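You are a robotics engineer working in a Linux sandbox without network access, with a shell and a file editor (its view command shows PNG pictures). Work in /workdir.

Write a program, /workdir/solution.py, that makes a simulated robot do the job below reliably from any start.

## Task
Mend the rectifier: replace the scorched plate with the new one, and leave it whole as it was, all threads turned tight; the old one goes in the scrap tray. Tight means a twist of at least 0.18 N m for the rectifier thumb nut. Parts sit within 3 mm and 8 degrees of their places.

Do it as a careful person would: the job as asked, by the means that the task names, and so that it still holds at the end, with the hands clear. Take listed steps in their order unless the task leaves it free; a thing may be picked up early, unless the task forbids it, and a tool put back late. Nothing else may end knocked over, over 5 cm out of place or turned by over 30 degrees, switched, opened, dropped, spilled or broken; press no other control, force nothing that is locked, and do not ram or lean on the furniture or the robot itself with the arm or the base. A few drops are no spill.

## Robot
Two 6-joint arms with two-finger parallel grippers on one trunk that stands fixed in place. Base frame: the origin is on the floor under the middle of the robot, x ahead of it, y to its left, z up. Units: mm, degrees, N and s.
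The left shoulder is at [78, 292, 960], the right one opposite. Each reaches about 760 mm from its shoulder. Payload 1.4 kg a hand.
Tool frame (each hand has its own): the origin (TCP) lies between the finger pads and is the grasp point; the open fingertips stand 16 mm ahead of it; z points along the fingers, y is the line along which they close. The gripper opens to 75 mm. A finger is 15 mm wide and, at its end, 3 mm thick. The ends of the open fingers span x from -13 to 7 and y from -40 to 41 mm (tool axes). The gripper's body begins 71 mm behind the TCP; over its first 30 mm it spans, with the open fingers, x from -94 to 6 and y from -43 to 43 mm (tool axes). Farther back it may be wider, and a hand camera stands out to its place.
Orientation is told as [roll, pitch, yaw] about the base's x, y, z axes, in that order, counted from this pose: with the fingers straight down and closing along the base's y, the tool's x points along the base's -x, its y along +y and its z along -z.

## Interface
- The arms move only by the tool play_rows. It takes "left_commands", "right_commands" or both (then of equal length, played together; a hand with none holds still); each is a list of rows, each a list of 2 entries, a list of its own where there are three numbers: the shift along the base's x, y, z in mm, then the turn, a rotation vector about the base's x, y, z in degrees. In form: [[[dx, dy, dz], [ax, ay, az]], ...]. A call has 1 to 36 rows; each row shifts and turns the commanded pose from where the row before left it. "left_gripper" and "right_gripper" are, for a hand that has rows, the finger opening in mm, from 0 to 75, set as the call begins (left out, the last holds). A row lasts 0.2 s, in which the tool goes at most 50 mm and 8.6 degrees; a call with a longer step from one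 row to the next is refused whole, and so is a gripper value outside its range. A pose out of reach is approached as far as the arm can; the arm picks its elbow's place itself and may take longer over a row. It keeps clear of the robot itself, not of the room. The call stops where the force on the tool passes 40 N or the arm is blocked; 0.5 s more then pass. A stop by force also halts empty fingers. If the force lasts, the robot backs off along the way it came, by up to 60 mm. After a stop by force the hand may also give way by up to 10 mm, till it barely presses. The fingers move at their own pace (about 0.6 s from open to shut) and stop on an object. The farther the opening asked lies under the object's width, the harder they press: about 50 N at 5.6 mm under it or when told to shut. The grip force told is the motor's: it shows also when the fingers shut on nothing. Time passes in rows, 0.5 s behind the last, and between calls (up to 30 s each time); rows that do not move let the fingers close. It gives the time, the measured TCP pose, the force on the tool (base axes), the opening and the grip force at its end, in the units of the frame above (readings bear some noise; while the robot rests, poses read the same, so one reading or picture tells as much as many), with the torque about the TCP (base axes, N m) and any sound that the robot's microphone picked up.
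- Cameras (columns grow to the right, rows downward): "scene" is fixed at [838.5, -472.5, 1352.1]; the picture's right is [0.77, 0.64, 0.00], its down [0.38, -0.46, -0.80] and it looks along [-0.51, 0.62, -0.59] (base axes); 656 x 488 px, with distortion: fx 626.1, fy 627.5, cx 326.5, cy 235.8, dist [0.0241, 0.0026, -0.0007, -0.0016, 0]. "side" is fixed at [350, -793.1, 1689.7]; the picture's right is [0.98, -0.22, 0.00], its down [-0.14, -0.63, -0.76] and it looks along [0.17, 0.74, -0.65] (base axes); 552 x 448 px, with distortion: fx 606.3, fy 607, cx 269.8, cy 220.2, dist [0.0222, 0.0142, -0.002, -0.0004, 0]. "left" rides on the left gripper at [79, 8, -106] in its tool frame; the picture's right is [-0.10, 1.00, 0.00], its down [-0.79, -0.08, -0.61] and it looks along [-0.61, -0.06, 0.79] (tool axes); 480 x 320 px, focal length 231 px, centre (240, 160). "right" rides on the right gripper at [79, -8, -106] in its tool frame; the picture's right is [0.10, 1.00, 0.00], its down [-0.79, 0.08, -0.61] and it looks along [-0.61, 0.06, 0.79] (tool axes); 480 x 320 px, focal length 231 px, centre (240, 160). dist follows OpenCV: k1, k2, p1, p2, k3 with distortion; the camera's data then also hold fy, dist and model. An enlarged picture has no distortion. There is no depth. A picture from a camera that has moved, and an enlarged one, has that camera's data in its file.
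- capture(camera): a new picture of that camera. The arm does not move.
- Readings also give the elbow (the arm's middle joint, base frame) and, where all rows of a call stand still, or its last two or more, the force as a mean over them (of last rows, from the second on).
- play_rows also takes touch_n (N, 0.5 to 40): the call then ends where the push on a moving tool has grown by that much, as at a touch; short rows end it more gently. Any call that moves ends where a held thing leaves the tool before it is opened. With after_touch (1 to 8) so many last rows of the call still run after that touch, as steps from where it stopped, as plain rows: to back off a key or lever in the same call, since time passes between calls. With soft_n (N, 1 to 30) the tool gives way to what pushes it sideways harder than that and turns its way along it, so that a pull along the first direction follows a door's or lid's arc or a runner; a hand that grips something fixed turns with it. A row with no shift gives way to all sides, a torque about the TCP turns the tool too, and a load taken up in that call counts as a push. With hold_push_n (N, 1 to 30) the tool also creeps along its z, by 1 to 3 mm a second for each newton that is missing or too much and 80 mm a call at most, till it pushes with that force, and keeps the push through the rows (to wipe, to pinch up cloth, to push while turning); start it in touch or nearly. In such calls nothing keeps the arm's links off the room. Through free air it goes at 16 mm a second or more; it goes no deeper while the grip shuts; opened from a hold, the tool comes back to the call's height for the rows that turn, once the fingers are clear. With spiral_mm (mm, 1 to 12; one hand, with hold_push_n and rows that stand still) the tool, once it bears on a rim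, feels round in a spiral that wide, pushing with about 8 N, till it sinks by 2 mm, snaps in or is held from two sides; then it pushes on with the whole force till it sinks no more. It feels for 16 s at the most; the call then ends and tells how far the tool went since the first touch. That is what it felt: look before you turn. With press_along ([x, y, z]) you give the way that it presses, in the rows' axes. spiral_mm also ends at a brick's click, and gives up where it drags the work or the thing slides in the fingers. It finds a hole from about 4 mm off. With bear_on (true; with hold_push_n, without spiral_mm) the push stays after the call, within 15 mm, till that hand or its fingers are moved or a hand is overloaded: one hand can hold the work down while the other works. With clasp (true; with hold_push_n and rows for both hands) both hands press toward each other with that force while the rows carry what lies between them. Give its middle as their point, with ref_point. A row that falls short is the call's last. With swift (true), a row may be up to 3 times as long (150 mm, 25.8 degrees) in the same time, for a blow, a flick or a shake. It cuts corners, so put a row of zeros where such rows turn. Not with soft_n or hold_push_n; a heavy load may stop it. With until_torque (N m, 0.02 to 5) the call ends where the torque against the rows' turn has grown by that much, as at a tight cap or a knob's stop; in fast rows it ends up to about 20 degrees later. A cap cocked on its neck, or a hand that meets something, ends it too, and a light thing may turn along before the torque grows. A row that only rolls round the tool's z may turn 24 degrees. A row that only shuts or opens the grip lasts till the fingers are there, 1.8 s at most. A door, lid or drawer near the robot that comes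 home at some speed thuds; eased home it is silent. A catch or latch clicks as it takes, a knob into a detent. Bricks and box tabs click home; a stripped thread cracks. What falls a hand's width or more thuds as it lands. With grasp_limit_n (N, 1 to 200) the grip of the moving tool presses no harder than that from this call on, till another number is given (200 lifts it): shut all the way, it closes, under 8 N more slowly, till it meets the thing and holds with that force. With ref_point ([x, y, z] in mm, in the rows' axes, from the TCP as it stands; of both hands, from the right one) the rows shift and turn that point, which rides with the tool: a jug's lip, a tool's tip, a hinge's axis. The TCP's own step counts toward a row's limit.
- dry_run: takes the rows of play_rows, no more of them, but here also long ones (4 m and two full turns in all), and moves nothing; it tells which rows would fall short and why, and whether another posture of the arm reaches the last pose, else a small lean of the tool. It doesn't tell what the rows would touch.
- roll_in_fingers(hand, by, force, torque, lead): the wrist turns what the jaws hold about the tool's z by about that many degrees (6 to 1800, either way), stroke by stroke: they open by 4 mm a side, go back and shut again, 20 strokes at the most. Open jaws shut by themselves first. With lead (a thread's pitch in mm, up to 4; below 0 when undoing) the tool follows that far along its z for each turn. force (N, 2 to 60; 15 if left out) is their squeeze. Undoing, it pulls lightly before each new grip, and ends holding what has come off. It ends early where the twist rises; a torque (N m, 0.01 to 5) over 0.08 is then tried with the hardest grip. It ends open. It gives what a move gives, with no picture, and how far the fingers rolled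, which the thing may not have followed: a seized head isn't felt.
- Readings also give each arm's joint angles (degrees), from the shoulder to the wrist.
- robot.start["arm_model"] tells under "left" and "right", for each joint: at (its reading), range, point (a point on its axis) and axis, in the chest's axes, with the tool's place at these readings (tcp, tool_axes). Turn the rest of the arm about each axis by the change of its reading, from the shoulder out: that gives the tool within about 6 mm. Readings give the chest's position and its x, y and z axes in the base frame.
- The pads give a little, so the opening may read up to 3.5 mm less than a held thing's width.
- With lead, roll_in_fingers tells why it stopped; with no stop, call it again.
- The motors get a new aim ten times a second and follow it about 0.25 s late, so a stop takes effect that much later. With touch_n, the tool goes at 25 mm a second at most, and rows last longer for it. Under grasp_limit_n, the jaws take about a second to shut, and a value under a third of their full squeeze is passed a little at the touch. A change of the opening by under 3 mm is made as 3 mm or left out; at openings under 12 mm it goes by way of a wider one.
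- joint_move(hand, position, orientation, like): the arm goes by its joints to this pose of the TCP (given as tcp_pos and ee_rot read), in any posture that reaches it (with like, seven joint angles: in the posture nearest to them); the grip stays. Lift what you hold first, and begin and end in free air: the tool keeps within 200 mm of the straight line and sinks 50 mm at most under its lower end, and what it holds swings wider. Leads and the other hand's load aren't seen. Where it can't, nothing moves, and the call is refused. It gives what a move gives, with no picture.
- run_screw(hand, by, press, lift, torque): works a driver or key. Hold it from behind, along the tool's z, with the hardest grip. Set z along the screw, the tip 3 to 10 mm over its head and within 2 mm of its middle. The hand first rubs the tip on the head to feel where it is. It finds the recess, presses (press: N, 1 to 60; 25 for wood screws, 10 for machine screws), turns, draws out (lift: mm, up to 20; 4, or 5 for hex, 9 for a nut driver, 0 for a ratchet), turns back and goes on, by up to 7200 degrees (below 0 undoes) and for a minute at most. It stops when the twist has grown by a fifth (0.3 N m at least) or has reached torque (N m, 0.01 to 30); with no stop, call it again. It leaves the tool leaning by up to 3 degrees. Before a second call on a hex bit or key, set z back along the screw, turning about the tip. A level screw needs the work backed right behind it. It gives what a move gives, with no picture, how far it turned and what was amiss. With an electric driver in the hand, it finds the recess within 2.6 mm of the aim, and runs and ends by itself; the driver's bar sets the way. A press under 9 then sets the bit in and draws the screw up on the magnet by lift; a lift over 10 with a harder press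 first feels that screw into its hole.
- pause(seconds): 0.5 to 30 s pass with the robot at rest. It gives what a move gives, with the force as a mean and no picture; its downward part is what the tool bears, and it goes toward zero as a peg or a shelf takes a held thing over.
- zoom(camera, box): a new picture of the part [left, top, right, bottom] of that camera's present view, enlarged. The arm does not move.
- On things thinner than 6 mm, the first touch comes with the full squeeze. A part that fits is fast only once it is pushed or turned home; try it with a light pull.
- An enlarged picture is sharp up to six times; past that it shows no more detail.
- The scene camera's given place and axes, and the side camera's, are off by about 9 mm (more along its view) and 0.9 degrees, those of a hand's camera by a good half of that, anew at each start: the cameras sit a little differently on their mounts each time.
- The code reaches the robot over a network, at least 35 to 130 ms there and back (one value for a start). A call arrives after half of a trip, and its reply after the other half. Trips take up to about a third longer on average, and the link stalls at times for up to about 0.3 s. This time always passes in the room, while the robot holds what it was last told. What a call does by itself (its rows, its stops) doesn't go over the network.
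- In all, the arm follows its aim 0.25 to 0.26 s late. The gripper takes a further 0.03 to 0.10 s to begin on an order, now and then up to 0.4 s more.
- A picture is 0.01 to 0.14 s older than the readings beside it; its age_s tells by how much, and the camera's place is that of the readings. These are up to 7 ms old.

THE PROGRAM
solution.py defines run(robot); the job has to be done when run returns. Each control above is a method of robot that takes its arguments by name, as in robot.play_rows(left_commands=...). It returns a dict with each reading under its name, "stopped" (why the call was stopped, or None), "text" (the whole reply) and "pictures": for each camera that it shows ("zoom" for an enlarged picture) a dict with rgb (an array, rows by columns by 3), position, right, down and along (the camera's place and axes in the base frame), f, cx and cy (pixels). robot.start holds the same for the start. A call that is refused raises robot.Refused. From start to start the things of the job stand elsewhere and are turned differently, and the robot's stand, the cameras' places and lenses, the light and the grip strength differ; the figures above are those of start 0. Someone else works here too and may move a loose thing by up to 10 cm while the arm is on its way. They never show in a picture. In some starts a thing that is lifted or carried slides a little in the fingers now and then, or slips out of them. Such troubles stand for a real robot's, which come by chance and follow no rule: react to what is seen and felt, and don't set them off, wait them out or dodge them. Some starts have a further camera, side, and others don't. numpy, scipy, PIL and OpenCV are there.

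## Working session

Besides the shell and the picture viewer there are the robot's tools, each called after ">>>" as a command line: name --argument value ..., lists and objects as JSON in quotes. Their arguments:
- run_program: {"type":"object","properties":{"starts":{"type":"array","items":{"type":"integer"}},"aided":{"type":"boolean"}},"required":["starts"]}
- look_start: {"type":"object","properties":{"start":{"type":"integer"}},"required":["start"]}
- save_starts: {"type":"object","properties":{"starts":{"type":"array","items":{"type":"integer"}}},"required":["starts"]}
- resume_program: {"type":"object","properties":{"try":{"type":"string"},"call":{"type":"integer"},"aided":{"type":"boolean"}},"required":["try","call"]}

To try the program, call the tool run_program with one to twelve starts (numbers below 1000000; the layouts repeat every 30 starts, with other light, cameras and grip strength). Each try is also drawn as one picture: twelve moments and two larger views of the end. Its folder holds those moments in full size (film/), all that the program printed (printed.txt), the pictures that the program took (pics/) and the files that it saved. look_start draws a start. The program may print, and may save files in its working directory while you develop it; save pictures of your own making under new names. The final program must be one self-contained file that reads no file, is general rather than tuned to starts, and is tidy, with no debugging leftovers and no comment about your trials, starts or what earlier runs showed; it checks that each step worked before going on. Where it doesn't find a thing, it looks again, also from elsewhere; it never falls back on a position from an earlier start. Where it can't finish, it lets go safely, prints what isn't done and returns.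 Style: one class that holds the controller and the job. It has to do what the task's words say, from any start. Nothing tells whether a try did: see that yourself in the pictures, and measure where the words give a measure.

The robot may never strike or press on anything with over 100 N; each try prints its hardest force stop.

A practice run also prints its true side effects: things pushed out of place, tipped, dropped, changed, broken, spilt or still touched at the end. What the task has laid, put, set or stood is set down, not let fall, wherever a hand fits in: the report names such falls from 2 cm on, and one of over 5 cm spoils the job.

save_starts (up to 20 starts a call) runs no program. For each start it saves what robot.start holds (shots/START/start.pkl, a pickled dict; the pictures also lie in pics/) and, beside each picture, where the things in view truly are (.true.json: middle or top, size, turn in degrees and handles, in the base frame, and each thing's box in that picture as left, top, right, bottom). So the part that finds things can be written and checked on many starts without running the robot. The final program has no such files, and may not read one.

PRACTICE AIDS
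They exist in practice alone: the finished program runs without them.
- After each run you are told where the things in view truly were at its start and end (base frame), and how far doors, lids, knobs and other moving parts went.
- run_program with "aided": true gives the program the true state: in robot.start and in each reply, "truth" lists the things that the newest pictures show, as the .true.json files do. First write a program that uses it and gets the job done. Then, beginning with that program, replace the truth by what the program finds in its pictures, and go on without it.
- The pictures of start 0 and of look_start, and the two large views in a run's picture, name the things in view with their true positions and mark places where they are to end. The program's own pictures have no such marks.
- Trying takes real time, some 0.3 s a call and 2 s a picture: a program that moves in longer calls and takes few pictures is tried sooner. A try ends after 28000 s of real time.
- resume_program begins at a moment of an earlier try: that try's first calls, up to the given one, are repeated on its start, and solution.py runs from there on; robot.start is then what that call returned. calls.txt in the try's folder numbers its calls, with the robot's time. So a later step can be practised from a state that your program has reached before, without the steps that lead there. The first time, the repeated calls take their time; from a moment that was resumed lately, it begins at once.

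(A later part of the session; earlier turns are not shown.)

```bash
cd /workdir; cat src/c_arm.py
```

```text
class Mender:
    def __init__(self, robot):
        self.robot = robot
        start = robot.start
        model = start['arm_model']['left']
        chest = np.array(start['chest position'])
        self.home = np.array(model['at'])[JOINTS]
        self.limits = np.array(model['range'])[JOINTS] + [2.0, -2.0]
        self.limits[2, 0] = 25.0
        self.pivots = np.array(model['point'])[JOINTS] + chest
        self.axes = np.array(model['axis'])[JOINTS]
        self.axes /= np.linalg.norm(self.axes, axis=1)[:, None]
        self.home_tool = frame(Rotation.from_matrix(np.array(model['tool_axes']).T).as_matrix(), model['tcp'] + chest)
        self.mount = inv(read_tool(start)) @ told_pose(start['pictures']['left'])
        self.focal = start['pictures']['left']['f']

        # Estimated together: camera mount, joint offsets, joint sag, tool shift and the foot of the stud.
        self.x = np.zeros(24)
        self.x[SAG] = [0, 0.5, 0.3, 2.3, 2.3, 0]
        self.x[STUD] = [480, 120, BENCH]
        self.cov = np.diag(np.r_[5, 5, 12, [0.012] * 3, [1.5] * 6, 0.01, [1] * 4, 0.5, [1.5] * 3, [50] * 3] ** 2)
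        self.fix = np.eye(4)
        self.yaw = self.drift = 0.0
        self.take(start)
        self.command = self.aim = self.home

        self.stack = make_stack()
        self.lug, self.nut = self.stack[-4], self.stack[-1]
        self.new = make_thing('new plate', 'plate', 25, grip=1.5, tint=BLUE)
        self.tray = make_thing('scrap tray', 'tray', 55, height=19, tint=RED)
        self.loose = self.stack + [self.new, self.tray]
        self.parked, self.clutter = [], []
        self.load = self.held = None

    # ---- kinematics

    def forward(self, q):
        T, axes, pivots = np.eye(4), [], []
        for axis, pivot, angle in zip(self.axes, self.pivots, np.radians(q - self.home)):
            axes.append(T[:3, :3] @ axis)
            pivots.append(apply(T, pivot))
            R = rot(axis * angle)
            T = T @ frame(R, pivot - R @ pivot)
        T = T @ self.home_tool
        return T, np.radians(np.hstack([np.cross(axes, T[:3, 3] - pivots), axes]).T)

    def tool(self, q, x):
        T, J = self.forward(q)
        levers = np.degrees(J[2] + np.cross(J[3:].T, T[:3, :3] @ [-44, 0, -110])[:, 2]) / 400
        return self.forward(q + x[OFFSET] - x[SAG] * levers)[0] @ shift(*x[TOOL])

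    def camera(self, q, x):
        return self.tool(q, x) @ self.mount @ nudge(x[MOUNT])

    def tip(self):
        return self.fix @ self.tool(self.q, self.x) @ TIP

    def eye(self):
        return self.fix @ self.camera(self.q, self.x)

    def stud(self, z=0.0, yaw=None):
        return level(self.x[STUD] + [0, 0, z], self.yaw if yaw is None else yaw)

    def above_bench(self, X):
        return X[2, 3] - self.x[STUD][2]

    def bearing(self, X):
        x, y, _ = X[:3, 3] - self.pivots[0]
        return np.degrees(np.arctan2(y, x))

    def distance(self, X):
        return np.hypot(*(X[:2, 3] - self.pivots[0, :2]))

    def solve(self, F, q=None, lever=200.0):
        """Joint readings that put the fingertips at F, and by how much they miss it."""
        goal = inv(self.fix) @ F @ inv(TIP)
        q = self.aim if q is None else q
        weight = np.repeat([1, lever], 3)
        for _ in range(30):
            T = self.tool(q, self.x)
            error = weight * np.r_[goal[:3, 3] - T[:3, 3], rotvec(goal[:3, :3] @ T[:3, :3].T)]
            J = weight[:, None] * self.forward(q)[1]
            step = np.linalg.solve(J.T @ J + 1e-3 * np.eye(6), J.T @ error)
            J = J * (np.clip(q + 1e-3 * np.sign(step), *self.limits.T) != q)
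            step = np.linalg.solve(J.T @ J + 1e-3 * np.eye(6), J.T @ error)
            q, before = np.clip(q + step / max(1, abs(step).max() / 15), *self.limits.T), q
            if abs(q - before).max() < 0.02:
                break
        return q, np.linalg.norm(error)

    def reachable(self, F, elbow=0.0):
        q, error = self.solve(F)
        return error < 1 and q[2] > elbow

    def lack(self, F, plates=None):
        """How much higher than at F the hand and its load have to be to pass over the rectifier."""
        points = HAND
        if self.load:
            span = np.linspace(-self.load.span, self.load.span, 3)
            points = np.vstack([HAND, apply(self.held, list(product(span, span, [0])))])
        if plates is None:
            plates = max(part.foot for part in self.stack if part.period) + 8
        x, y, z = apply(inv(self.stud()) @ F, points).T
        within = [np.hypot(x, y) < 27, np.hypot(x, y) < 47, (abs(x) < 60) & (abs(y) < 50)]
        return (np.select(within, [STUD_TIP + 11, plates + 8, 34], -np.inf) - z).max()

    # ---- motion

    def take(self, reply):
        """Keep a reply; the pose reading refines the joint readings, which come rounded."""
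        self.reply = reply
        self.gap = reply['left_finger_gap']
        q = np.array(reply['left_joint angles'])[JOINTS]
        (T, J), read = self.forward(q), read_tool(reply)
        weight = 1 / np.array([.15, .15, .15, .001, .001, .001])
        error = weight * np.r_[read[:3, 3] - T[:3, 3], rotvec(read[:3, :3] @ T[:3, :3].T)]
        J = weight[:, None] * J
        self.q = q + np.linalg.solve(J.T @ J + np.eye(6) / 0.04 ** 2, J.T @ error)

    def play(self, commands, **options):
        """Send joint commands as rows. A stop that was not asked for is raised."""
        rows, ends = [], []
        for q in commands:
            before = ends[-1] if ends else self.command
            A, B = self.forward(before)[0], self.forward(q)[0]
            turn = np.degrees(np.linalg.norm(rotvec(B[:3, :3] @ A[:3, :3].T)))
            n = 1 + int(max(np.linalg.norm(B[:3, 3] - A[:3, 3]) / 45, turn / (25 if options.get('swift') else 8.4)))
            for k in range(1, n + 1):
                ends.append(before + (q - before) * k / n)
                B = self.forward(ends[-1])[0]
                rows.append([list(B[:3, 3] - A[:3, 3]), list(np.degrees(rotvec(B[:3, :3] @ A[:3, :3].T)))])
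                A = B
        for k in range(0, len(rows), 36):
            self.take(self.robot.play_rows(left_commands=rows[k:k + 36], **options))
            self.command = ends[k:k + 36][-1]
            stopped = self.reply['stopped']
            if stopped or abs(self.q - self.command).max() > 8:
                self.command = self.aim = self.q
                if stopped and 'until_torque' in options:
                    return
                raise RuntimeError(stopped or 'the arm fell short')

    def follow(self, frames, wait=0, **options):
        """Pass through the poses, each joint leading by its friction; wait rows let the fingers move first."""
        path = [self.aim]
        for F in frames:
            q, error = self.solve(F, path[-1])
            if error > 3:
                q, error = self.solve(F, q, lever=25.0)
            if error > 12:
                raise RuntimeError('a pose is out of reach')
            path.append(q)
        path[0] = self.q
        leads = FRICTION * np.clip(np.diff(path, axis=0) / 0.06, -1, 1)
        commands = [self.command] * wait + list(path[1:] + leads)
        self.aim = path[-1]
        self.play(commands + [commands[-1], self.aim], **options)

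    def glide(self, F, pace=30.0, **options):
        self.follow(leg(self.tip(), F, pace), **options)

    def travel(self, F, **options):
        """Straight up, across above whatever is in the way, and straight down to F."""
        A = self.tip()
        cruise = self.x[STUD][2] + 55
        ends = [shift(z=max(0, cruise - X[2, 3])) @ X for X in (A, F)]
        track = [between(*ends, t) for t in np.linspace(0, 1, 41)]
        length = np.hypot(*(F - A)[:2, 3]) + 1e-6
        z = np.array([X[2, 3] + max(0, self.lack(X) + min(6, length / 5)) for X in track])
        z = maximum_filter1d(z, 1 + 2 * min(int(1200 / length), 40), mode='nearest')
        z = np.maximum(z, np.minimum(np.maximum.accumulate(z), np.maximum.accumulate(z[::-1])[::-1]))
        track = [shift(z=height - X[2, 3]) @ X for X, height in zip(track, z)]
        steps = [twist(inv(X) @ Y) for X, Y in zip(track, track[1:])]
        rows = np.cumsum([1e-6] + [max(np.linalg.norm(d[:3]) / 25, np.linalg.norm(d[3:]) / 0.1) for d in steps])
        places = np.interp(eased(2 + int(rows[-1])) * rows[-1], rows, np.arange(41))
        frames = [between(track[min(int(u), 39)], track[min(int(u), 39) + 1], u - min(int(u), 39)) for u in places]
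        rise = leg(A, track[0], 20) if track[0][2, 3] > A[2, 3] + 3 else []
        sink = leg(track[-1], F, 15) if track[-1][2, 3] > F[2, 3] else []
        self.follow(rise + frames + sink, **options)

    def settle(self, F, tolerance=1.3, tries=4):
        """Run every joint up to its aim from the same side, and learn how far the command is off."""
        lead = FRICTION * np.sign(RUN_UP)
        for _ in range(tries):
            self.aim = aim = self.solve(F)[0]
            ramp = [aim - lead + RUN_UP * t for t in (0.65, 0.3, 0, 0)]
            self.play([aim + RUN_UP + lead] * 3 + ramp + [aim])
            self.command = self.command + 0.75 * (self.q - aim)
            if self.miss(F) < tolerance:
                break

    def miss(self, F):
        return np.linalg.norm(self.tip()[:3, 3] - F[:3, 3])

    def fingers(self, gap, **options):
        self.play([self.command], left_gripper=gap, **options)

    def clear_right_arm(self):
        start = self.robot.start
        pivot = np.add(start['arm_model']['right']['point'][0], start['chest position'])
        arm = np.array(start['right_tcp_pos']) - pivot
        turns = eased(18) * (-50 - np.degrees(np.arctan2(arm[1], arm[0])))
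        places = [rot([0, 0, np.radians(a)]) @ arm for a in np.r_[0, turns]]
        rows = [[list(d), [0, 0, a]] for d, a in zip(np.diff(places, axis=0), np.diff(turns, prepend=0))]
        self.take(self.robot.play_rows(right_commands=rows))
```

```bash
cd /workdir; cat src/d_see.py
```

```text
    # ---- seeing

    def picture(self, X, half):
        """An enlarged picture that shows about half mm all round the origin of X."""
        p = apply(inv(self.eye()), X[:3, 3])
        h = int(np.clip(half * self.focal / max(p[2], 1), 26, 160)) // 2 * 2
        size = np.array([1.5 * h, h])
        middle = np.clip([240, 160] + self.focal * p[:2] / max(p[2], 1), size, [480, 320] - size).round()
        reply = self.robot.zoom(camera='left', box=[int(u) for u in np.r_[middle - size, middle + size]])
        return make_view(reply['pictures']['zoom'], self.eye())

    def learn(self, residual, noise):
        """Kalman update from a function of the state that should be zero."""
        x = self.x
        for _ in range(2):
            r = residual(x)
            J = np.array([(residual(x + 1e-4 * e) - r) / 1e-4 for e in np.eye(len(x))]).T
            gain = self.cov @ J.T @ np.linalg.inv(J @ self.cov @ J.T + noise)
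            x = self.x - gain @ (r + J @ (self.x - x))
        self.x = x
        self.cov = self.cov - gain @ J @ self.cov

    def calibrate_fingers(self):
        """Find both fingertips in the picture, at two openings, and learn where the camera sits."""
        middles = []
        for gap in (60, 30):
            self.fingers(gap)
            view = self.picture(self.tip(), gap / 3 + 16)
            half = self.gap / 2 + 1.63
            tips = apply(inv(view.pose) @ self.tip(), [[0, -half, 0], [0, half, 0]])
            rays = [np.r_[(finger_apex(view, project(view, p), view.f / p[2]) - view.centre) / view.f, 1] for p in tips]
            depths = np.linalg.lstsq(np.c_[-rays[0], rays[1]], tips[1] - tips[0], rcond=None)[0]
            middles.append((depths[0] * rays[0] + depths[1] * rays[1]) / 2)
        if np.linalg.norm(middles[0] - middles[1]) > 2.5:
            return False
        seen = 0.75 * middles[0] + 0.25 * middles[1]
        self.learn(lambda x: apply(self.mount @ nudge(x[MOUNT]), seen) - TIP[:3, 3], 0.05 ** 2 * np.eye(3))
        return True

    def top_plate(self):
        return [part for part in self.stack if part.shape == 'plate'][-1]

    def locate_top_plate(self, view, guess, half):
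        """The uppermost plate's pose and information matrix; it is scorched if its frame does not show blue."""
        plate, lifts = self.top_plate(), np.linspace(-0.4, 0.4, 5) * half
        known, rim = plate.tint, np.vstack([line(n * 22.5 + [0, 0, 5], n, 20)[:, :3] for n in SIDES])
        for plate.tint in (BLUE, None) if known and not plate.moved and half < 10 else (known,):
            quality, X, H = locate(view, plate, guess, half, (20, 20, 0.1), lifts, solids=covering(self.stack, plate))
            if quality > (0.58 if plate.tint else 0.66 if colour_share(view, X, rim, BLUE, 0.4) < 0.2 else 1):
                return X, H
        plate.tint = known
        raise RuntimeError('the stack is not where it was')

    def sight_stack(self, half=4.0):
        """Measure the stud by the uppermost plate on it, and return the picture."""
        plate = self.top_plate()
        self.fix = np.eye(4)
        view = self.picture(self.stud(plate.foot + 14), 36 + half)
        try:
            X, H = self.locate_top_plate(view, self.stud(plate.foot), half)
        except RuntimeError:
            X, H = self.locate_top_plate(view, self.stud(plate.foot), 16)
        seen, yaw = inv(view.pose) @ X, heading(X)

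        def residual(x):
            return twist(inv(seen) @ inv(self.camera(self.q, x)) @ level(x[STUD] + [0, 0, plate.foot], yaw))

        local = np.diag([0.9, 0.9, 0.9, 0.005, 0.005, 1.0]) ** 2
        noise = np.linalg.inv(H) + local
        self.cov[STUD, STUD] += np.diag([self.drift, self.drift, 0]) ** 2
        self.learn(residual, noise)
        error = local @ np.linalg.solve(noise, residual(self.x))
        self.fix = shift(*rot([0, 0, np.radians(yaw)]) @ error[:3])
        view.pose = self.eye()
        if not plate.moved:
            self.yaw += wrap(heading(view.pose @ seen) - self.yaw, 90)
        return view

    def stack_guesses(self):
        plate = self.top_plate()
        middle = self.stud(plate.foot, 0)
        for camera in ('scene', 'side'):
            if camera in self.robot.start['pictures']:
                picture = self.robot.capture(camera=camera)['pictures'][camera]
                view, avoid = make_view(picture, told_pose(picture)), []
                for _ in range(2):
                    X = search(view, plate, middle, 260, spins(90), covering(self.stack, plate), avoid)[1]
                    avoid.append((X[:3, 3], 50))
                    yield X
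        for x, y in product((0, -110), (0, -110, 110)):
            yield shift(x, y) @ middle

    def find_stack(self):
        """Try likely places with the hand camera till the top plate shows; the red lug tells the stack's front."""
        plate = self.top_plate()
        for guess in self.stack_guesses():
            guess = level(guess[:3, 3], self.bearing(guess))
            vantages = (guess @ shift(-back, 0, 200 - plate.foot) for back in (70, 100, 130))
            vantage = next((F for F in vantages if self.reachable(F)), None)
            if vantage is None:
                continue
            self.travel(vantage)
            try:
                X = self.locate_top_plate(self.picture(guess, 90), guess, 80)[0]
                if abs(X[2, 3] - guess[2, 3]) > 45:
                    continue
                self.x[STUD] = X[:3, 3] - [0, 0, plate.foot]
                self.cov[STUD, STUD] += 50 ** 2 * np.eye(3)
                self.yaw += wrap(heading(X) - self.yaw, 90)
                view = self.sight_stack(12)
            except RuntimeError:
                continue
            if self.on_stud(self.lug):
                self.yaw += max((0, 90, 180, -90), key=lambda turn: self.lug_match(view, self.yaw + turn))
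            return
        raise RuntimeError('the rectifier was not found')

    def lug_match(self, view, yaw):
        X, solids = self.stud(self.lug.foot, yaw), covering(self.stack, self.lug)
        shown = len(visible(self.lug, inv(view.pose) @ X, solids))
        red = colour_share(view, X, [[0, y, 6] for y in (-27, -31, -35)], RED, 0.35)
        return search(view, self.lug, X, 1, solids=solids)[0] * shown + 20 * red

    def on_stud(self, part):
        return any(other is part for other in self.stack)

    def see_on_stud(self, view, part):
        """The pose of a part anywhere between its seat and the stud's tip, or None. A free lug droops."""
        solids, matches = covering(self.stack, part), []
        turns = spins(part.period, 8 * (part is self.lug and not any(other.foot > part.foot for other in self.stack)))
        for z in np.arange(part.foot, STUD_TIP, 3.0):
            quality, X, _ = locate(view, part, self.stud(z), 1, (0.7, 3, 0.03), turns=turns, solids=solids)
            if quality > 0.55 and np.hypot(*(X - self.stud())[:2, 3]) < 3 and self.above_bench(X) > part.foot - 3:
                matches.append((quality, z, X))
        if matches:
            X = max(matches)[2]
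            return self.stud(self.above_bench(X), self.yaw + wrap(heading(X) - self.yaw, part.period or 1e-9))

    def see_load(self):
        """Measure how the load sits between the fingers."""
        guess = self.tip() @ self.held
        view = self.picture(guess @ shift(y=self.load.grip[1, 3], z=5), self.load.span + 14)
        quality, X, _ = locate(view, self.load, guess, 7, (8, 2.5, 0.04, 0.02), (-3, 0, 3), spins(0))
        if quality < 0.5:
            raise RuntimeError(f'the {self.load.name} has shifted in the fingers')
        self.held = inv(self.tip()) @ X

    def others(self, thing):
        """The places and sizes of all known things but this one."""
        known = [(other.place[:3, 3], other.radius) for other in self.loose
                 if other.place is not None and other is not thing and other is not self.tray]
        return known + self.clutter + [(self.x[STUD], 25)]

    def see_on_bench(self, thing, half, lifts=(0,), avoid=()):
        """Look for a thing within half mm of its place; if it is there, its place is renewed."""
        guess = thing.place
        view = self.picture(guess @ shift(z=5), min(half + thing.span + 6, 120))
        quality, X, _ = locate(view, thing, guess, half, (20, 4, 0.02), lifts, avoid=self.others(thing) + list(avoid))
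        expected = np.hypot(*(X - guess)[:2, 3]) < 8
        if quality < (0.45 if thing is self.tray else 0.5 if expected else 0.6):
            return False
        if abs(self.above_bench(X)) < 7:
            ray = view.pose[:3, 3] - X[:3, 3]
            X = shift(*-0.6 * self.above_bench(X) * ray / ray[2]) @ X
        thing.place = level(X[:3, 3], heading(X))
        return True

    def find(self, thing, avoid=()):
        """Search the bench from several sides, beginning where the thing was last seen."""
        last = self.stud() if thing.place is None else thing.place
        lifts = (-8, 0, 8, 16, 24) if thing.shape == 'plate' else (-4, 4)
        ahead = self.stud(HOVER + 5, self.bearing(self.stud()))
        vantages = [ahead @ shift(x, y) @ pitch(tilt) for x, y, tilt in
                    ((-140, 0, 0), (0, 0, 0), (-130, -130, 0), (0, -130, 0), (-200, 0, 20), (-60, 70, 0))]
        for vantage in sorted(vantages, key=lambda F: np.hypot(*(F @ shift(110) - last)[:2, 3])):
            if not self.reachable(vantage):
                continue
            self.travel(vantage)
            below = level(np.r_[self.eye()[:2, 3], self.x[STUD][2]], heading(vantage))
            spots = [below @ shift(x, y) for x, y in product((140, 300), (0, -160, 160))]
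            for spot in sorted(spots, key=lambda X: np.hypot(*(X - last)[:2, 3])):
                thing.place = spot
                if self.see_on_bench(thing, 100, lifts, avoid):
                    return
        thing.place = None
        raise RuntimeError(f'the {thing.name} was not found')

    def free_spot(self, depth, width, avoid=()):
        """Go above a bare patch of bench with these half sizes, in front of the rectifier, and return its pose."""
        taken = [(apply(inv(self.stud()) @ thing.place, [0, thing.grip[1, 3], 0])[:2], (thing.radius, thing.width / 2))
                 for thing in self.loose if thing.place is not None and thing is not self.load]
        taken += [(apply(inv(self.stud()), point)[:2], (0, 0)) for point in avoid]
        spots = sorted(product(range(-220, 221, 8), range(-200, -39, 8)),
                       key=lambda spot: np.hypot(*spot) + max(470, self.distance(self.stud() @ shift(*spot))))
        spots = [spot for spot in spots if self.distance(self.stud() @ shift(*spot)) > 260
                 and all(any(abs(middle - spot) > np.add(size, (depth + 4, width + 4))) for middle, size in taken)
                 and self.lack(self.stud() @ shift(*spot), 104) < 0]
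        while spots:
            X = self.stud() @ shift(*spots[0])
            vantage = X @ shift(-depth - 10, 0, HOVER - 25)
            if self.reachable(X, 40) and self.reachable(vantage):
                self.travel(vantage)
                grid, bare, seen = bare_bench(self.picture(X, 150), self.stud())
                for spot in spots[:]:
                    patch = np.all(abs(grid - spot) < (depth, width), axis=-1)
                    if bare[patch].all() and self.reachable(self.stud() @ shift(*spot), 40):
                        return self.stud() @ shift(*spot)
                    if seen[patch].all() and spot != spots[0]:
                        spots.remove(spot)
            spots.pop(0)
        raise RuntimeError('there is no room on the bench')
```

```bash
cd /workdir; cat src/e_job.py; cat mk.sh; cat dev/h.py
```

```text
    # ---- handling parts

    def holding(self):
        return self.load is not None and -3.7 < self.gap - self.load.width < 1

    def load_height(self):
        if not self.holding():
            raise RuntimeError('it slipped out of the fingers')
        return self.above_bench(self.tip() @ self.held)

    def over_stack(self, offset, z, yaw=None, **options):
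        """Bring a point of the hand above the stud and measure the stack, which may have been moved."""
        self.travel(self.stud(z, yaw) @ offset, **options)
        try:
            return self.sight_stack()
        except RuntimeError:
            self.find_stack()
            self.travel(self.stud(z, yaw) @ offset)
            return self.sight_stack(12)

    def grasp(self, part, X):
        F = X @ part.grip
        self.glide(F, pace=8)
        if self.miss(F) > 1.3:
            self.settle(F, 1.5)
        self.fingers(0)
        error = (inv(F) @ self.tip())[:3, 3]
        self.load, self.held = part, shift(-error[0], 0, -error[2]) @ inv(part.grip)
        if not self.holding():
            raise RuntimeError('the fingers missed it')

    def release(self, gap=None):
        self.fingers(gap or self.load.opening)
        self.load = None

    def lift_off(self):
        """Draw the load straight up off the stud."""
        yaw = heading(self.tip() @ self.held)
        self.glide(self.stud(STUD_TIP + 11, yaw) @ inv(self.held), pace=6)
        self.load_height()

    def take_off(self, part):
        if part is self.nut:
            self.unscrew()
        else:
            view = self.over_stack(part.grip, HOVER - 5, left_gripper=part.opening)
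            X = self.see_on_stud(view, part)
            if X is None:
                raise RuntimeError('it is not on the stud')
            self.glide(shift(z=14) @ X @ part.grip, pace=15)
            self.sight_stack()
            seated = self.above_bench(X) < part.foot + 3.5
            self.grasp(part, self.stud(part.foot - 0.5 if seated else self.above_bench(X), heading(X)))
        self.stack.pop()
        part.moved = True
        self.lift_off()

    def way_to_grip(self, part):
        """The part's pose, turned by its symmetry so that the hand gets at it best."""
        X = level(part.place[:3, 3], heading(part.place) if part.period else self.yaw)
        fingers = list(product((0, 10, 20), np.array([-1, 1]) * (part.opening / 2 + 2), [0]))

        def cost(X):
            points = apply(X @ part.grip, fingers)
            crowding = sum(max(0, radius + 4 - np.hypot(*(points - middle)[:, :2].T).min())
                           for middle, radius in self.others(part))
            return abs(wrap(heading(X) - self.yaw)) + 20 * crowding

        for X in sorted((X @ level((0, 0, 0), turn) for turn in range(0, 360, part.period or 15)), key=cost):
            if self.lack(X @ part.grip) < 4 and self.reachable(shift(z=25) @ X @ part.grip):
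                return X
        raise RuntimeError('the hand cannot get at it')

    def pick_up(self, part):
        mistaken = []
        for _ in range(8):
            if part.place is None:
                self.find(part, mistaken)
            part.place = X = self.way_to_grip(part)
            self.travel(shift(z=22) @ X @ part.grip, left_gripper=part.opening)
            if not self.see_on_bench(part, 25, (-6, 0, 6)):
                mistaken.append((X[:3, 3], 10))
                self.find(part, mistaken)
                continue
            before, X = X, self.way_to_grip(part)
            if np.linalg.norm(twist(inv(before) @ X) * [1, 1, 1, 0, 0, 60]) < 10:
                self.grasp(part, X)
                if self.above_bench(X) > 10:
                    self.clutter.append((X[:3, 3] * [1, 1, 0] + [0, 0, self.x[STUD][2]], 30))
                part.moved, part.place = True, None
                return
        raise RuntimeError('it does not stay in one place')

    def park(self, part):
        middle = shift(y=-part.grip[1, 3])
        X = self.free_spot(part.radius + 5, part.opening / 2 + 2) @ middle
        self.see_load()
        F = X @ inv(self.held)
        self.travel(shift(z=max(1.0, 2 - self.above_bench(F))) @ F)
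        self.load_height()
        part.place = self.tip() @ self.held
        self.release()
        self.glide(shift(z=22) @ self.tip(), pace=12)
        if not self.see_on_bench(part, 12):
            raise RuntimeError('it does not lie where it was put')

    def lower(self, z, yaw, offset=(0, 0), pace=3.0):
        """Lower the load along the stud; tells whether it got there."""
        self.glide(self.stud(z, yaw) @ shift(*offset) @ inv(self.held), pace)
        return self.load_height() < z + 4

    def put_on(self, part):
        yaw = self.nut_arc()[1] - 20 if part is self.nut else None
        for offset in ((0, 0), (0, 0), (1.5, 0), (-1.5, 0), (0, 1.5), (0, -1.5), (3, 0), (-3, 0)):
            self.over_stack(inv(self.held), STUD_TIP + 13, yaw)
            self.see_load()
            self.settle(self.stud(STUD_TIP + 4, yaw) @ shift(*offset) @ inv(self.held), 1.0)
            if self.lower(STUD_TIP - 8, yaw, offset):
                break
            self.lift_off()
        else:
            raise RuntimeError('it does not go onto the stud')
        seat = part.foot + 6 * (part is self.nut)
        for z in np.linspace(STUD_TIP - 8, seat, 2 + int((STUD_TIP - 8 - seat) / 14))[1:]:
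            if not any(self.lower(z, yaw, offset, 4) for offset in ((0, 0), (2, 0), (0, 2), (-2, 0), (0, -2), (0, 0))):
                raise RuntimeError('it sticks on the stud')
        self.stack.append(part)
        self.release()
        self.glide(shift(z=16) @ self.tip(), pace=12)
        X = self.see_on_stud(self.sight_stack(), part)
        if X is None or self.above_bench(X) > seat + 4 or abs(heading(inv(self.stud()) @ X)) > 5:
            raise RuntimeError('it does not sit right')

    def place_in_tray(self):
        """Where the fingertips can let the plate go: as low, level and central as reach and the rectifier allow."""
        tray = self.tray.place
        corners = list(product((-25, 25), (-25, 25), [4]))
        for tilt, height in ((0, 2), (8, 6), (14, 10), (20, 13), (26, 15), (30, 26), (36, 36)):
            for turn in (0, 10, -10, 20, -20, 30, -30, 45, -45, 60):
                poses = [level(apply(tray, (x, y, 4 + height)), self.bearing(tray) + turn) @ pitch(-tilt)
                         for x, y in product(range(-18, 19, 6), repeat=2)]
                poses = [X for X in poses if abs(apply(inv(tray) @ X, corners)[:, :2]).max() < 46
                         and self.lack(X @ inv(self.held)) < 0]
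                for cost in (lambda X: np.hypot(*(X - tray)[:2, 3]), self.distance):
                    if poses and self.reachable(shift(z=10) @ min(poses, key=cost) @ inv(self.held), 36):
                        return min(poses, key=cost) @ inv(self.held)
        raise RuntimeError('the scrap tray is out of reach')

    def scrap(self, plate):
        for _ in range(5):
            before, F = self.tray.place, self.place_in_tray()
            lookout = level(F[:3, 3], heading(F)) @ shift(-25, 0, 45) @ frame(level((0, 0, 0), -heading(F))[:3, :3] @ F[:3, :3])
            lookout = shift(z=max(0, self.lack(lookout))) @ lookout
            self.travel(lookout)
            if not self.see_on_bench(self.tray, 40):
                self.find(self.tray)
            elif np.hypot(*(self.tray.place - before)[:2, 3]) < 20:
                break
        else:
            raise RuntimeError('the scrap tray does not stay in one place')
        self.see_load()
        self.travel(self.place_in_tray())
        self.load_height()
        plate.place = level(np.r_[self.tip()[:2, 3], self.tray.place[2, 3] + 4], heading(self.tip()))
        self.release(62)
        self.travel(lookout)
        if not self.see_on_bench(plate, 30) or abs(inv(self.tray.place) @ plate.place)[:2, 3].max() > 35:
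            raise RuntimeError('it does not lie in the tray')

    def recover(self, part):
        """After a trouble: set down what is still held, or find out whether the part is on the stud."""
        near = np.hypot(*(self.tip() - self.stud())[:2, 3]) < 25
        if self.holding():
            if self.on_stud(part):
                self.release()
            else:
                if near:
                    self.lift_off()
                return self.park(part)
        if self.load is part and not self.on_stud(part) and part.place is None:
            part.place = level(np.r_[self.tip()[:2, 3], self.x[STUD][2]], self.yaw)
        self.load = None
        self.fingers(part.opening)
        self.travel(self.stud(HOVER) @ part.grip)
        self.stack = [other for other in self.stack if other is not part]
        if self.see_on_stud(self.picture(self.stud(part.foot + 20), 50), part) is not None:
            self.stack.append(part)
            part.place = None

    def bring(self, part, deliver):
        """Take a part from wherever it is and deliver it, trying again after a trouble."""
        for attempt in range(7):
            try:
                if attempt:
                    self.recover(part)
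                self.take_off(part) if self.on_stud(part) else self.pick_up(part)
                return deliver(part)
            except (RuntimeError, self.robot.Refused) as trouble:
                print(f'{part.name}: {trouble}')
        raise RuntimeError(f'the {part.name} could not be brought to its place')

    # ---- the thumb nut

    def nut_arc(self):
        """The least and the greatest yaw at which the hand can grip the nut."""
        yaws = self.bearing(self.stud()) + np.arange(-65, 66, 5)
        yaws = [yaw for yaw in yaws if self.reachable(self.stud(130, yaw) @ self.nut.grip, 36)]
        if len(yaws) < 8:
            raise RuntimeError('the nut is out of reach')
        return yaws[0], yaws[-1]

    def nut_height(self, expected):
        X = self.see_on_stud(self.sight_stack(), self.nut)
        return expected if X is None else self.above_bench(X)

    def open_round_nut(self, z, yaw):
        F = self.stud(z, yaw) @ self.nut.grip
        if self.miss(F) > 2.5 or abs(heading(inv(F) @ self.tip())) > 5:
            self.glide(F, pace=8)
            self.settle(F, 2.0)

    def stroke(self, start, end, z, press, **options):
        """Shut on the nut and turn it, bearing down by press mm so that the block keeps its place."""
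        yaws = start + (end - start) * eased(2 + int(abs(end - start) / 15))
        frames = [self.stud(z - press, yaw) @ self.nut.grip for yaw in (start, *yaws)]
        self.load, self.held = self.nut, inv(self.nut.grip)
        self.follow(frames + [self.stud(z, end) @ self.nut.grip], wait=3, left_gripper=0, swift=True, **options)
        self.load_height()

    def swing_back(self, z, end):
        start, self.load = heading(self.tip()), None
        yaws = start + wrap(end - start) * eased(2 + int(abs(wrap(end - start)) / 18))
        self.follow([self.stud(z, yaw) @ self.nut.grip for yaw in yaws], wait=3, left_gripper=44, swift=True)

    def comes_off(self, z, yaw):
        """Pull lightly at the nut; tells whether it follows."""
        before = self.load_height()
        self.glide(self.stud(z + 9, yaw) @ self.nut.grip, pace=4)
        if self.load_height() > before + 4.5:
            return True
        self.glide(self.stud(z, yaw) @ self.nut.grip, pace=6)
        return False

    def unscrew(self):
        self.over_stack(self.nut.grip, HOVER - 8, left_gripper=44)
        low, high = self.nut_arc()
        z = self.nut.foot
        self.swing_back(HOVER - 12, low)
        for k in range(60):
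            if k % 3 == 0:
                z = self.nut_height(z)
            self.open_round_nut(z, low)
            self.stroke(low, high, z, PRESS if k == 0 else 0)
            z = min(z + (high - low) / 360, self.nut.foot + 7)
            if z > self.nut.foot + 5 and self.comes_off(z, high):
                return
            self.swing_back(z, low)
        raise RuntimeError('it does not come off')

    def twist_on_nut(self):
        lever = (self.tip() @ inv(TIP) - self.stud())[:3, 3] / 1000
        return self.reply['left_wrist_torque'][2] + np.cross(lever, self.reply['left_contact_force'])[2]

    def tighten(self, z, yaw, end):
        """Turn on step by step, bearing down once the nut resists; tells whether it got well past tight."""
        self.fingers(0)
        self.load, twists, press = self.nut, [0, 0], 2.5
        while yaw > end + 3 and np.mean(twists[-2:]) < TWIST:
            if twists[-1] > 0.14 and press < PRESS:
                press = PRESS
            else:
                yaw = max(yaw - (6 if twists[-1] > 0.14 else 22), end)
            self.glide(self.stud(z - press, yaw) @ self.nut.grip, pace=6)
            twists.append(self.twist_on_nut())
        self.load_height()
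        self.glide(self.stud(z, heading(self.tip())) @ self.nut.grip, pace=6)
        return np.mean(twists[-2:]) > TWIST

    def screw_on(self):
        low, high = self.nut_arc()
        z = self.nut.foot + 6
        self.swing_back(z + 12, high)
        for k in range(45):
            if k % 2 == 0:
                z = self.nut_height(z)
            self.open_round_nut(z, high)
            if z > self.nut.foot + 2.8:
                self.stroke(high, low, z, 2.5, until_torque=0.45)
            elif self.tighten(z, high, low):
                return self.release(44)
            z = max(z - (high - low) / 360, self.nut.foot)
            self.swing_back(z, high)
        raise RuntimeError('the thumb nut does not get tight')

    # ---- the job

    def look_round(self, views):
        for turn, back, z in views:
            F = self.stud(z, self.bearing(self.stud()) + turn) @ shift(-back)
            if self.reachable(F):
                self.over_stack(shift(-back), z, heading(F), left_gripper=60)

    def prepare(self):
        """Find the things, and learn where the camera and the fingertips truly are."""
        self.clear_right_arm()
        self.find_stack()
        self.look_round(((40, 25, 175), (-45, 25, 175), (-20, 20, 170)))
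        self.find(self.new)
        self.find(self.tray)
        tried = []
        while len(tried) < 4:
            X = self.free_spot(30, 50, tried)
            self.travel(X @ shift(-25, 0, 25))
            if self.calibrate_fingers():
                break
            tried.append(X[:3, 3])
        else:
            raise RuntimeError('the fingertips do not show in the picture')
        self.look_round(((-20, 10, 155), (45, 5, 150), (-45, 5, 150)))
        self.drift = 1.0

    def withdraw(self):
        self.see_on_stud(self.over_stack(self.lug.grip, HOVER), self.lug)
        self.travel(self.stud(HOVER + 30, self.bearing(self.stud())) @ shift(-130), left_gripper=60)

    def take_apart(self):
        while self.stack[-1].shape != 'plate' or self.stack[-1].tint:
            part = self.stack[-1]
            if part is self.stack[0]:
                raise RuntimeError('no plate looks scorched')
            self.bring(part, self.park)
            self.parked.append(part)
        self.stack[-1].name = 'scorched plate'
        self.new.foot = self.stack[-1].foot

    def scrap_old_plate(self):
        self.bring(self.stack[-1], self.scrap)

    def fit_new_plate(self):
        self.bring(self.new, self.put_on)

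    def put_together(self):
        while self.parked:
            self.bring(self.parked[-1], self.put_on)
            self.parked.pop()

    def mend(self):
        steps = [self.prepare, self.take_apart, self.scrap_old_plate, self.fit_new_plate, self.put_together,
                 self.screw_on, self.withdraw]
        try:
            while steps:
                steps[0]()
                steps.pop(0)
            print('The rectifier is mended.')
        except (RuntimeError, self.robot.Refused) as trouble:
            print(f'Stopped: {trouble}. Not done:', ', '.join(step.__name__.replace('_', ' ') for step in steps))


def run(robot):
    Mender(robot).mend()
#!/bin/bash
# mk.sh [extra python line]
cd /workdir; cat src/[a-z]_*.py dev/h.py > solution.py; [ -n "$1" ] && echo -e "$1" >> solution.py; python -m py_compile solution.py && echo built


# ===== dev harness =====
import pickle, functools, os, traceback, time
np.set_printoptions(precision=1, suppress=True, linewidth=220)
class Spy:
    def __init__(s,robot): s.r=robot; s.start=robot.start; s.n=0; s.truth=robot.start.get('truth'); s.Refused=robot.Refused; s.clock=0; s.depth=0
    def __getattr__(s,name):
        def call(**k):
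            s.n+=1
            r=getattr(s.r,name)(**k)
            if r.get('truth'): s.truth=r['truth']
            if 'clock' in r: s.clock=r['clock']
            snd=[l for l in r['text'].split('\n') if 'sound' in l or 'hear' in l]
            if snd or r.get('stopped'): P('!!',name,r.get('stopped'),snd)
            return r
        return call
SPY=None
def P(*a): print(f'{SPY.n:4d} {SPY.clock:6.1f} '+'  '*SPY.depth+' '.join(str(x) for x in a),flush=True)
def fmt(m,a):
    if isinstance(a,SimpleNamespace): return getattr(a,'name','view')
    if isinstance(a,np.ndarray) and a.shape==(4,4):
        X=inv(m.stud())@a; return f'S{X[:3,3]}y{heading(X):.0f}'
    if isinstance(a,(float,np.floating)): return f'{a:.1f}'
    if callable(a): return a.__name__
    if isinstance(a,(tuple,list)): return '('+','.join(fmt(m,b) for b in a[:4])+')'
    return str(a)
def state(m):
    r=m.reply
    return f"tip {fmt(m,m.tip())} gap {m.gap} F {r['left_contact_force']} T {r['left_wrist_torque'][2]}"
def trace(name,enter=True,post=False):
    f=getattr(Mender,name)
    @functools.wraps(f)
    def g(m,*a,**k):
        if name in ('bring','screw_on','take_apart'): checkpoint(m)
        if name in STEPS: m.step=name
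        if name in ('bring','screw_on'): checkpoint(m)
        args=' '.join(fmt(m,x) for x in a)
        if enter: P(name,args); SPY.depth+=1
        try: out=f(m,*a,**k)
        except Exception as e:
            if enter: SPY.depth-=1
            P('XX',name,args,repr(e),state(m)); raise
        if enter: SPY.depth-=1
        if post or out is not None: P('<',name,'' if enter else args,'->',fmt(m,out),state(m) if post else '')
        return out
    setattr(Mender,name,g)
def checkpoint(m):
    d={k:v for k,v in m.__dict__.items() if k not in('robot','reply')}; d['start']={k:v for k,v in SPY.start.items() if k!='pictures'}; d['start']['pictures']={k:{a:b for a,b in v.items() if a!='rgb'} for k,v in SPY.start['pictures'].items()}
    pickle.dump(d,open(f'ck{SPY.n}.pkl','wb'))
STEPS=['prepare','take_apart','scrap_old_plate','fit_new_plate','put_together','screw_on','withdraw']
for n_ in STEPS+['bring','find_stack','find','free_spot','take_off','pick_up','park','put_on','scrap','recover','unscrew','tighten','calibrate_fingers','give_up','regrip']:
    if hasattr(Mender,n_): trace(n_)
for n_ in ['grasp','lift_off','lower','stroke','comes_off','settle','release']: trace(n_,False,True)
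for n_ in ['see_on_stud','nut_arc','way_to_grip','place_in_tray']: trace(n_,False)
_sl=Mender.see_load
def see_load(m,*a,**k):
    try: return _sl(m,*a,**k)
    finally: t=twist(m.held@m.load.grip); P('load',t[:3],np.degrees(t[3:]),LAST[0])
Mender.see_load=see_load
_ss=Mender.sight_stack
def sight_stack(m,*a,**k):
    x=m.x[STUD].copy(); v=_ss(m,*a,**k); P('stack',m.x[STUD],'d',m.x[STUD]-x,'fix',m.fix[:3,3],f'yaw {m.yaw:.1f}',m.top_plate().tint,LAST[0]); return v
Mender.sight_stack=sight_stack
_sb=Mender.see_on_bench
def see_on_bench(m,t,*a,**k):
    g=t.place; ok=_sb(m,t,*a,**k); P('bench',t.name,a[0],ok,fmt(m,g),'->',fmt(m,LAST[1]),LAST[0]); return ok
Mender.see_on_bench=see_on_bench
LAST=['',None]
_loc=locate
def locate(view,thing,X,*a,**k):
    q,Y,H=_loc(view,thing,X,*a,**k); LAST[:]=[f'q={q:.2f}',Y]; return q,Y,H
_tw=Mender.twist_on_nut
def twist_on_nut(m):
    t=_tw(m); P(f'twist {t:.2f} aim {heading(inv(m.stud())@m.tool(m.aim,m.x)@TIP):.1f} is {heading(inv(m.stud())@m.tip()):.1f}',state(m)); return t
Mender.twist_on_nut=twist_on_nut
_pl=Mender.play
def play(m,cs,**k):
    try: return _pl(m,cs,**k)
    finally:
        with open('plays.txt','a') as f: print(SPY.n,len(cs),m.q.round(1),np.array2string(m.q-m.aim,precision=2),apply(frame(inv(m.stud())[:3,:3]),(m.tool(m.q,m.x)@TIP-m.tool(m.aim,m.x)@TIP)[:3,3]),m.gap,m.reply['left_contact_force'],file=f)
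Mender.play=play
_pic=Mender.picture
def picture(m,X,half):
    v=_pic(m,X,half); os.makedirs('v',exist_ok=True)
    pickle.dump(dict(jpg=cv2.imencode('.png',v.rgb.astype(np.uint8))[1],f=v.f,centre=v.centre,pose=v.pose,X=X,half=half,tip=m.tip(),stud=m.stud(),held=m.held,load=m.load and m.load.name,gap=m.gap,q=m.q,truth=SPY.truth,stack=[p.name for p in m.stack]),open(f'v/{SPY.n:04d}.pkl','wb'))
    return v
Mender.picture=picture
def run(robot):
    global SPY
    SPY=Spy(robot)
    try:
        if RESUME:
            d=pickle.load(open('/workdir/runs/'+RESUME[0]+f'/ck{RESUME[1]}.pkl','rb')); SPY.n=RESUME[1]; SPY.start=d.pop('start')
            m=Mender(SPY); m.__dict__.update(d); m.take(robot.start)
            for n in STEPS[:STEPS.index(m.step)]: setattr(m,n,lambda:None)
        else: m=Mender(SPY)
        if 'hook' in globals(): hook(m)
        m.mend()
    except Exception: traceback.print_exc(file=__import__('sys').stdout)
    P('END'); print('='*1600)
RESUME=None
```

```bash
cd /workdir; cat dev/vm.py dev/lib.py dev/ed.py; for s in 38 41 46; do echo == $s; grep -n "load \|XX" runs/024_start$s/printed.txt | head -12; done
```

```text
import sys,pickle,glob; sys.path.insert(0,'/workdir/dev')
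from lib import *
def load(run,n):
    d=pickle.load(open(f'/workdir/runs/{run}/v/{n:04d}.pkl','rb')); d['view']=SimpleNamespace(rgb=cv2.imdecode(d['jpg'],1).astype(np.float32),f=d['f'],centre=d['centre'],pose=d['pose']); return SimpleNamespace(**d)
def montage(ims,out,cols=3,w=520):
    ims=[cv2.resize(np.uint8(i),(w,w*i.shape[0]//i.shape[1]),interpolation=cv2.INTER_AREA) for i in ims]; h=max(i.shape[0] for i in ims)
    M=np.zeros((h*((len(ims)+cols-1)//cols),w*cols,3),np.uint8)
    for k,i in enumerate(ims): M[k//cols*h:k//cols*h+i.shape[0],k%cols*w:k%cols*w+w]=i
    cv2.imwrite(out,M[...,::-1])
if __name__=='__main__':
    ims=[]
    for a in sys.argv[1:]:
        run,ns=a.split(':')
        for n in ns.split(','):
            d=load(run,int(n)); im=np.uint8(d.view.rgb).copy(); cv2.putText(im,f'{run[-7:]} {n}',(5,25),0,0.9,(255,0,0),2); ims.append(im); print(run,n,im.shape,d.q.round(1))
    montage(ims,'/workdir/tmp/m.png',3 if len(ims)>4 else 2,520 if len(ims)>4 else 720)
import glob,json,pickle,time
import os
os.environ['OMP_NUM_THREADS']=os.environ['OPENBLAS_NUM_THREADS']='1'
SRC=''.join(open(f).read() for f in sorted(glob.glob('/workdir/src/[a-z]_*.py')))
for a,b in eval(os.environ.get('SUB','[]')):
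    assert a in SRC,a
    SRC=SRC.replace(a,b)
open('/workdir/tmp/all.py','w').write(SRC); exec(compile(SRC,'/workdir/tmp/all.py','exec')); cv2.setNumThreads(1)
np.set_printoptions(precision=1,suppress=True,linewidth=200)
def truth(i): return {t['name']:t for f in glob.glob(f'/workdir/shots/{i}/pics/*.true.json') for t in json.load(open(f))['things']}
def start(i): return pickle.load(open(f'/workdir/shots/{i}/start.pkl','rb'))
def draw(view,thing,X,solids=(),im=None,k=1):
    if im is None: im=cv2.resize(view.rgb.astype(np.uint8)[...,::-1],None,fx=k,fy=k,interpolation=cv2.INTER_CUBIC).copy()
    C=inv(view.pose)@X
    for u in project(view,apply(C,visible(thing,C,solids)[:,:3])): cv2.circle(im,tuple(int(round(c)) for c in (u+.5)*k-.5),0 if k==1 else 1,(0,255,0),-1)
    return im
def sub(f,*pairs):
    f='/workdir/src/'+{'a':'a_geometry','b':'b_vision','c':'c_arm','d':'d_see','e':'e_job'}.get(f,f)+'.py'
    s=open(f).read()
    for a,b in pairs:
        assert s.count(a)==1,(f,a,s.count(a))
        s=s.replace(a,b)
    open(f,'w').write(s)
def method(f,name,text):
    import re
    f='/workdir/src/'+{'a':'a_geometry','b':'b_vision','c':'c_arm','d':'d_see','e':'e_job'}.get(f,f)+'.py'
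    s=open(f).read()
    m=re.search(r'^( *)def '+name+r'\(.*\n(?:\1 +.*\n|\n(?=\1 +))*',s,re.M); assert m,name
    s=s[:m.start()]+text.lstrip('\n')+s[m.end()+(0 if text else 1):]
    open(f,'w').write(s)
== 38
80: 115  265.5       load [ 0.2 -0.2 -1.2] [-0.4  0.5  0. ] q=0.75
94: 132  295.6       load [-1.1 -0.  -0.1] [0.2 0.8 0. ] q=0.82
107: 146  319.1       load [0.7 0.1 1.2] [ 0.6  1.4 -0. ] q=0.72
121: 163  353.2       load [-0.6  0.  -0.3] [0. 0. 0.] q=0.46
122: 163  353.2     XX park red lug RuntimeError('the red lug has shifted in the fingers') tip S[ -81.2 -103.   121.4]y-0 gap 48.2 F [1.1, -0.6, 0.3] T 0.0
128: 166  355.5         load [-0.6  0.  -0.3] [0. 0. 0.] q=0.43
129: 166  355.5       XX park red lug RuntimeError('the red lug has shifted in the fingers') tip S[ -79.8 -104.7  125. ]y-0 gap 48.2 F [1.1, 0.2, -0.3] T -0.01
130: 166  355.5     XX recover red lug RuntimeError('the red lug has shifted in the fingers') tip S[ -79.8 -104.7  125. ]y-0 gap 48.2 F [1.1, 0.2, -0.3] T -0.01
136: 169  357.8         load [-0.6  0.  -0.3] [0. 0. 0.] q=0.44
137: 169  357.8       XX park red lug RuntimeError('the red lug has shifted in the fingers') tip S[ -80.1 -103.6  124. ]y0 gap 48.2 F [-1.2, 0.5, -0.1] T 0.01
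138: 169  357.8     XX recover red lug RuntimeError('the red lug has shifted in the fingers') tip S[ -80.1 -103.6  124. ]y0 gap 48.2 F [-1.2, 0.5, -0.1] T 0.01
144: 172  360.1         load [-0.6  0.  -0.3] [0. 0. 0.] q=0.43
== 41
65:  94  234.8       load [-1.2 -0.1  1. ] [-0.2  0.   0. ] q=0.74
79: 111  264.6       load [-0.8 -0.1  0.1] [-0.1  0.4 -0. ] q=0.82
92: 125  287.5       load [ 0.3 -0.1  0.6] [0.3 0.9 0. ] q=0.76
105: 139  313.9       load [0.5 0.  0.4] [0. 0. 0.] q=0.42
106: 139  313.9     XX park red lug RuntimeError('the red lug has shifted in the fingers') tip S[   0.4 -101.6  124.2]y-0 gap 48.2 F [-0.1, 0.4, 0.2] T 0.0
112: 142  316.2         load [0.5 0.  0.4] [0. 0. 0.] q=0.40
113: 142  316.2       XX park red lug RuntimeError('the red lug has shifted in the fingers') tip S[  -0.1 -102.9  124.3]y0 gap 48.2 F [0.6, -0.5, 0.1] T -0.02
114: 142  316.2     XX recover red lug RuntimeError('the red lug has shifted in the fingers') tip S[  -0.1 -102.9  124.3]y0 gap 48.2 F [0.6, -0.5, 0.1] T -0.02
120: 145  318.5         load [0.5 0.  0.4] [0. 0. 0.] q=0.40
121: 145  318.5       XX park red lug RuntimeError('the red lug has shifted in the fingers') tip S[  -0.3 -103.   123.8]y0 gap 48.2 F [0.6, -0.2, -0.3] T -0.01
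122: 145  318.5     XX recover red lug RuntimeError('the red lug has shifted in the fingers') tip S[  -0.3 -103.   123.8]y0 gap 48.2 F [0.6, -0.2, -0.3] T -0.01
128: 148  320.9         load [0.5 0.  0.4] [0. 0. 0.] q=0.41
== 46
96: 121  256.7       load [-0.8 -0.2  1.1] [-0.6 -1.   0. ] q=0.75
110: 137  285.2       load [-0.6 -0.   0.1] [-0.2  0.5  0. ] q=0.77
123: 151  308.7       load [-0.3 -0.2  1.4] [-0.4  1.  -0. ] q=0.76
136: 165  336.3       load [ 0.3  0.  -0.4] [0. 0. 0.] q=0.37
137: 165  336.3     XX park red lug RuntimeError('the red lug has shifted in the fingers') tip S[   2.7 -102.5  130.1]y-0 gap 48.0 F [0.7, -1.5, 0.6] T 0.01
143: 168  338.7         load [ 0.3  0.  -0.4] [0. 0. 0.] q=0.33
144: 168  338.7       XX park red lug RuntimeError('the red lug has shifted in the fingers') tip S[   2.3 -102.   129.2]y0 gap 48.0 F [-0.2, 0.2, 0.1] T 0.03
145: 168  338.7     XX recover red lug RuntimeError('the red lug has shifted in the fingers') tip S[   2.3 -102.   129.2]y0 gap 48.0 F [-0.2, 0.2, 0.1] T 0.03
151: 171  340.7         load [ 0.3  0.  -0.4] [0. 0. 0.] q=0.34
152: 171  340.7       XX park red lug RuntimeError('the red lug has shifted in the fingers') tip S[   2.4 -102.3  129.3]y-0 gap 48.0 F [-0.7, 0.0, -0.4] T -0.01
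153: 171  340.7     XX recover red lug RuntimeError('the red lug has shifted in the fingers') tip S[   2.4 -102.3  129.3]y-0 gap 48.0 F [-0.7, 0.0, -0.4] T -0.01
159: 174  342.8         load [ 0.3  0.  -0.4] [0. 0. 0.] q=0.34
```

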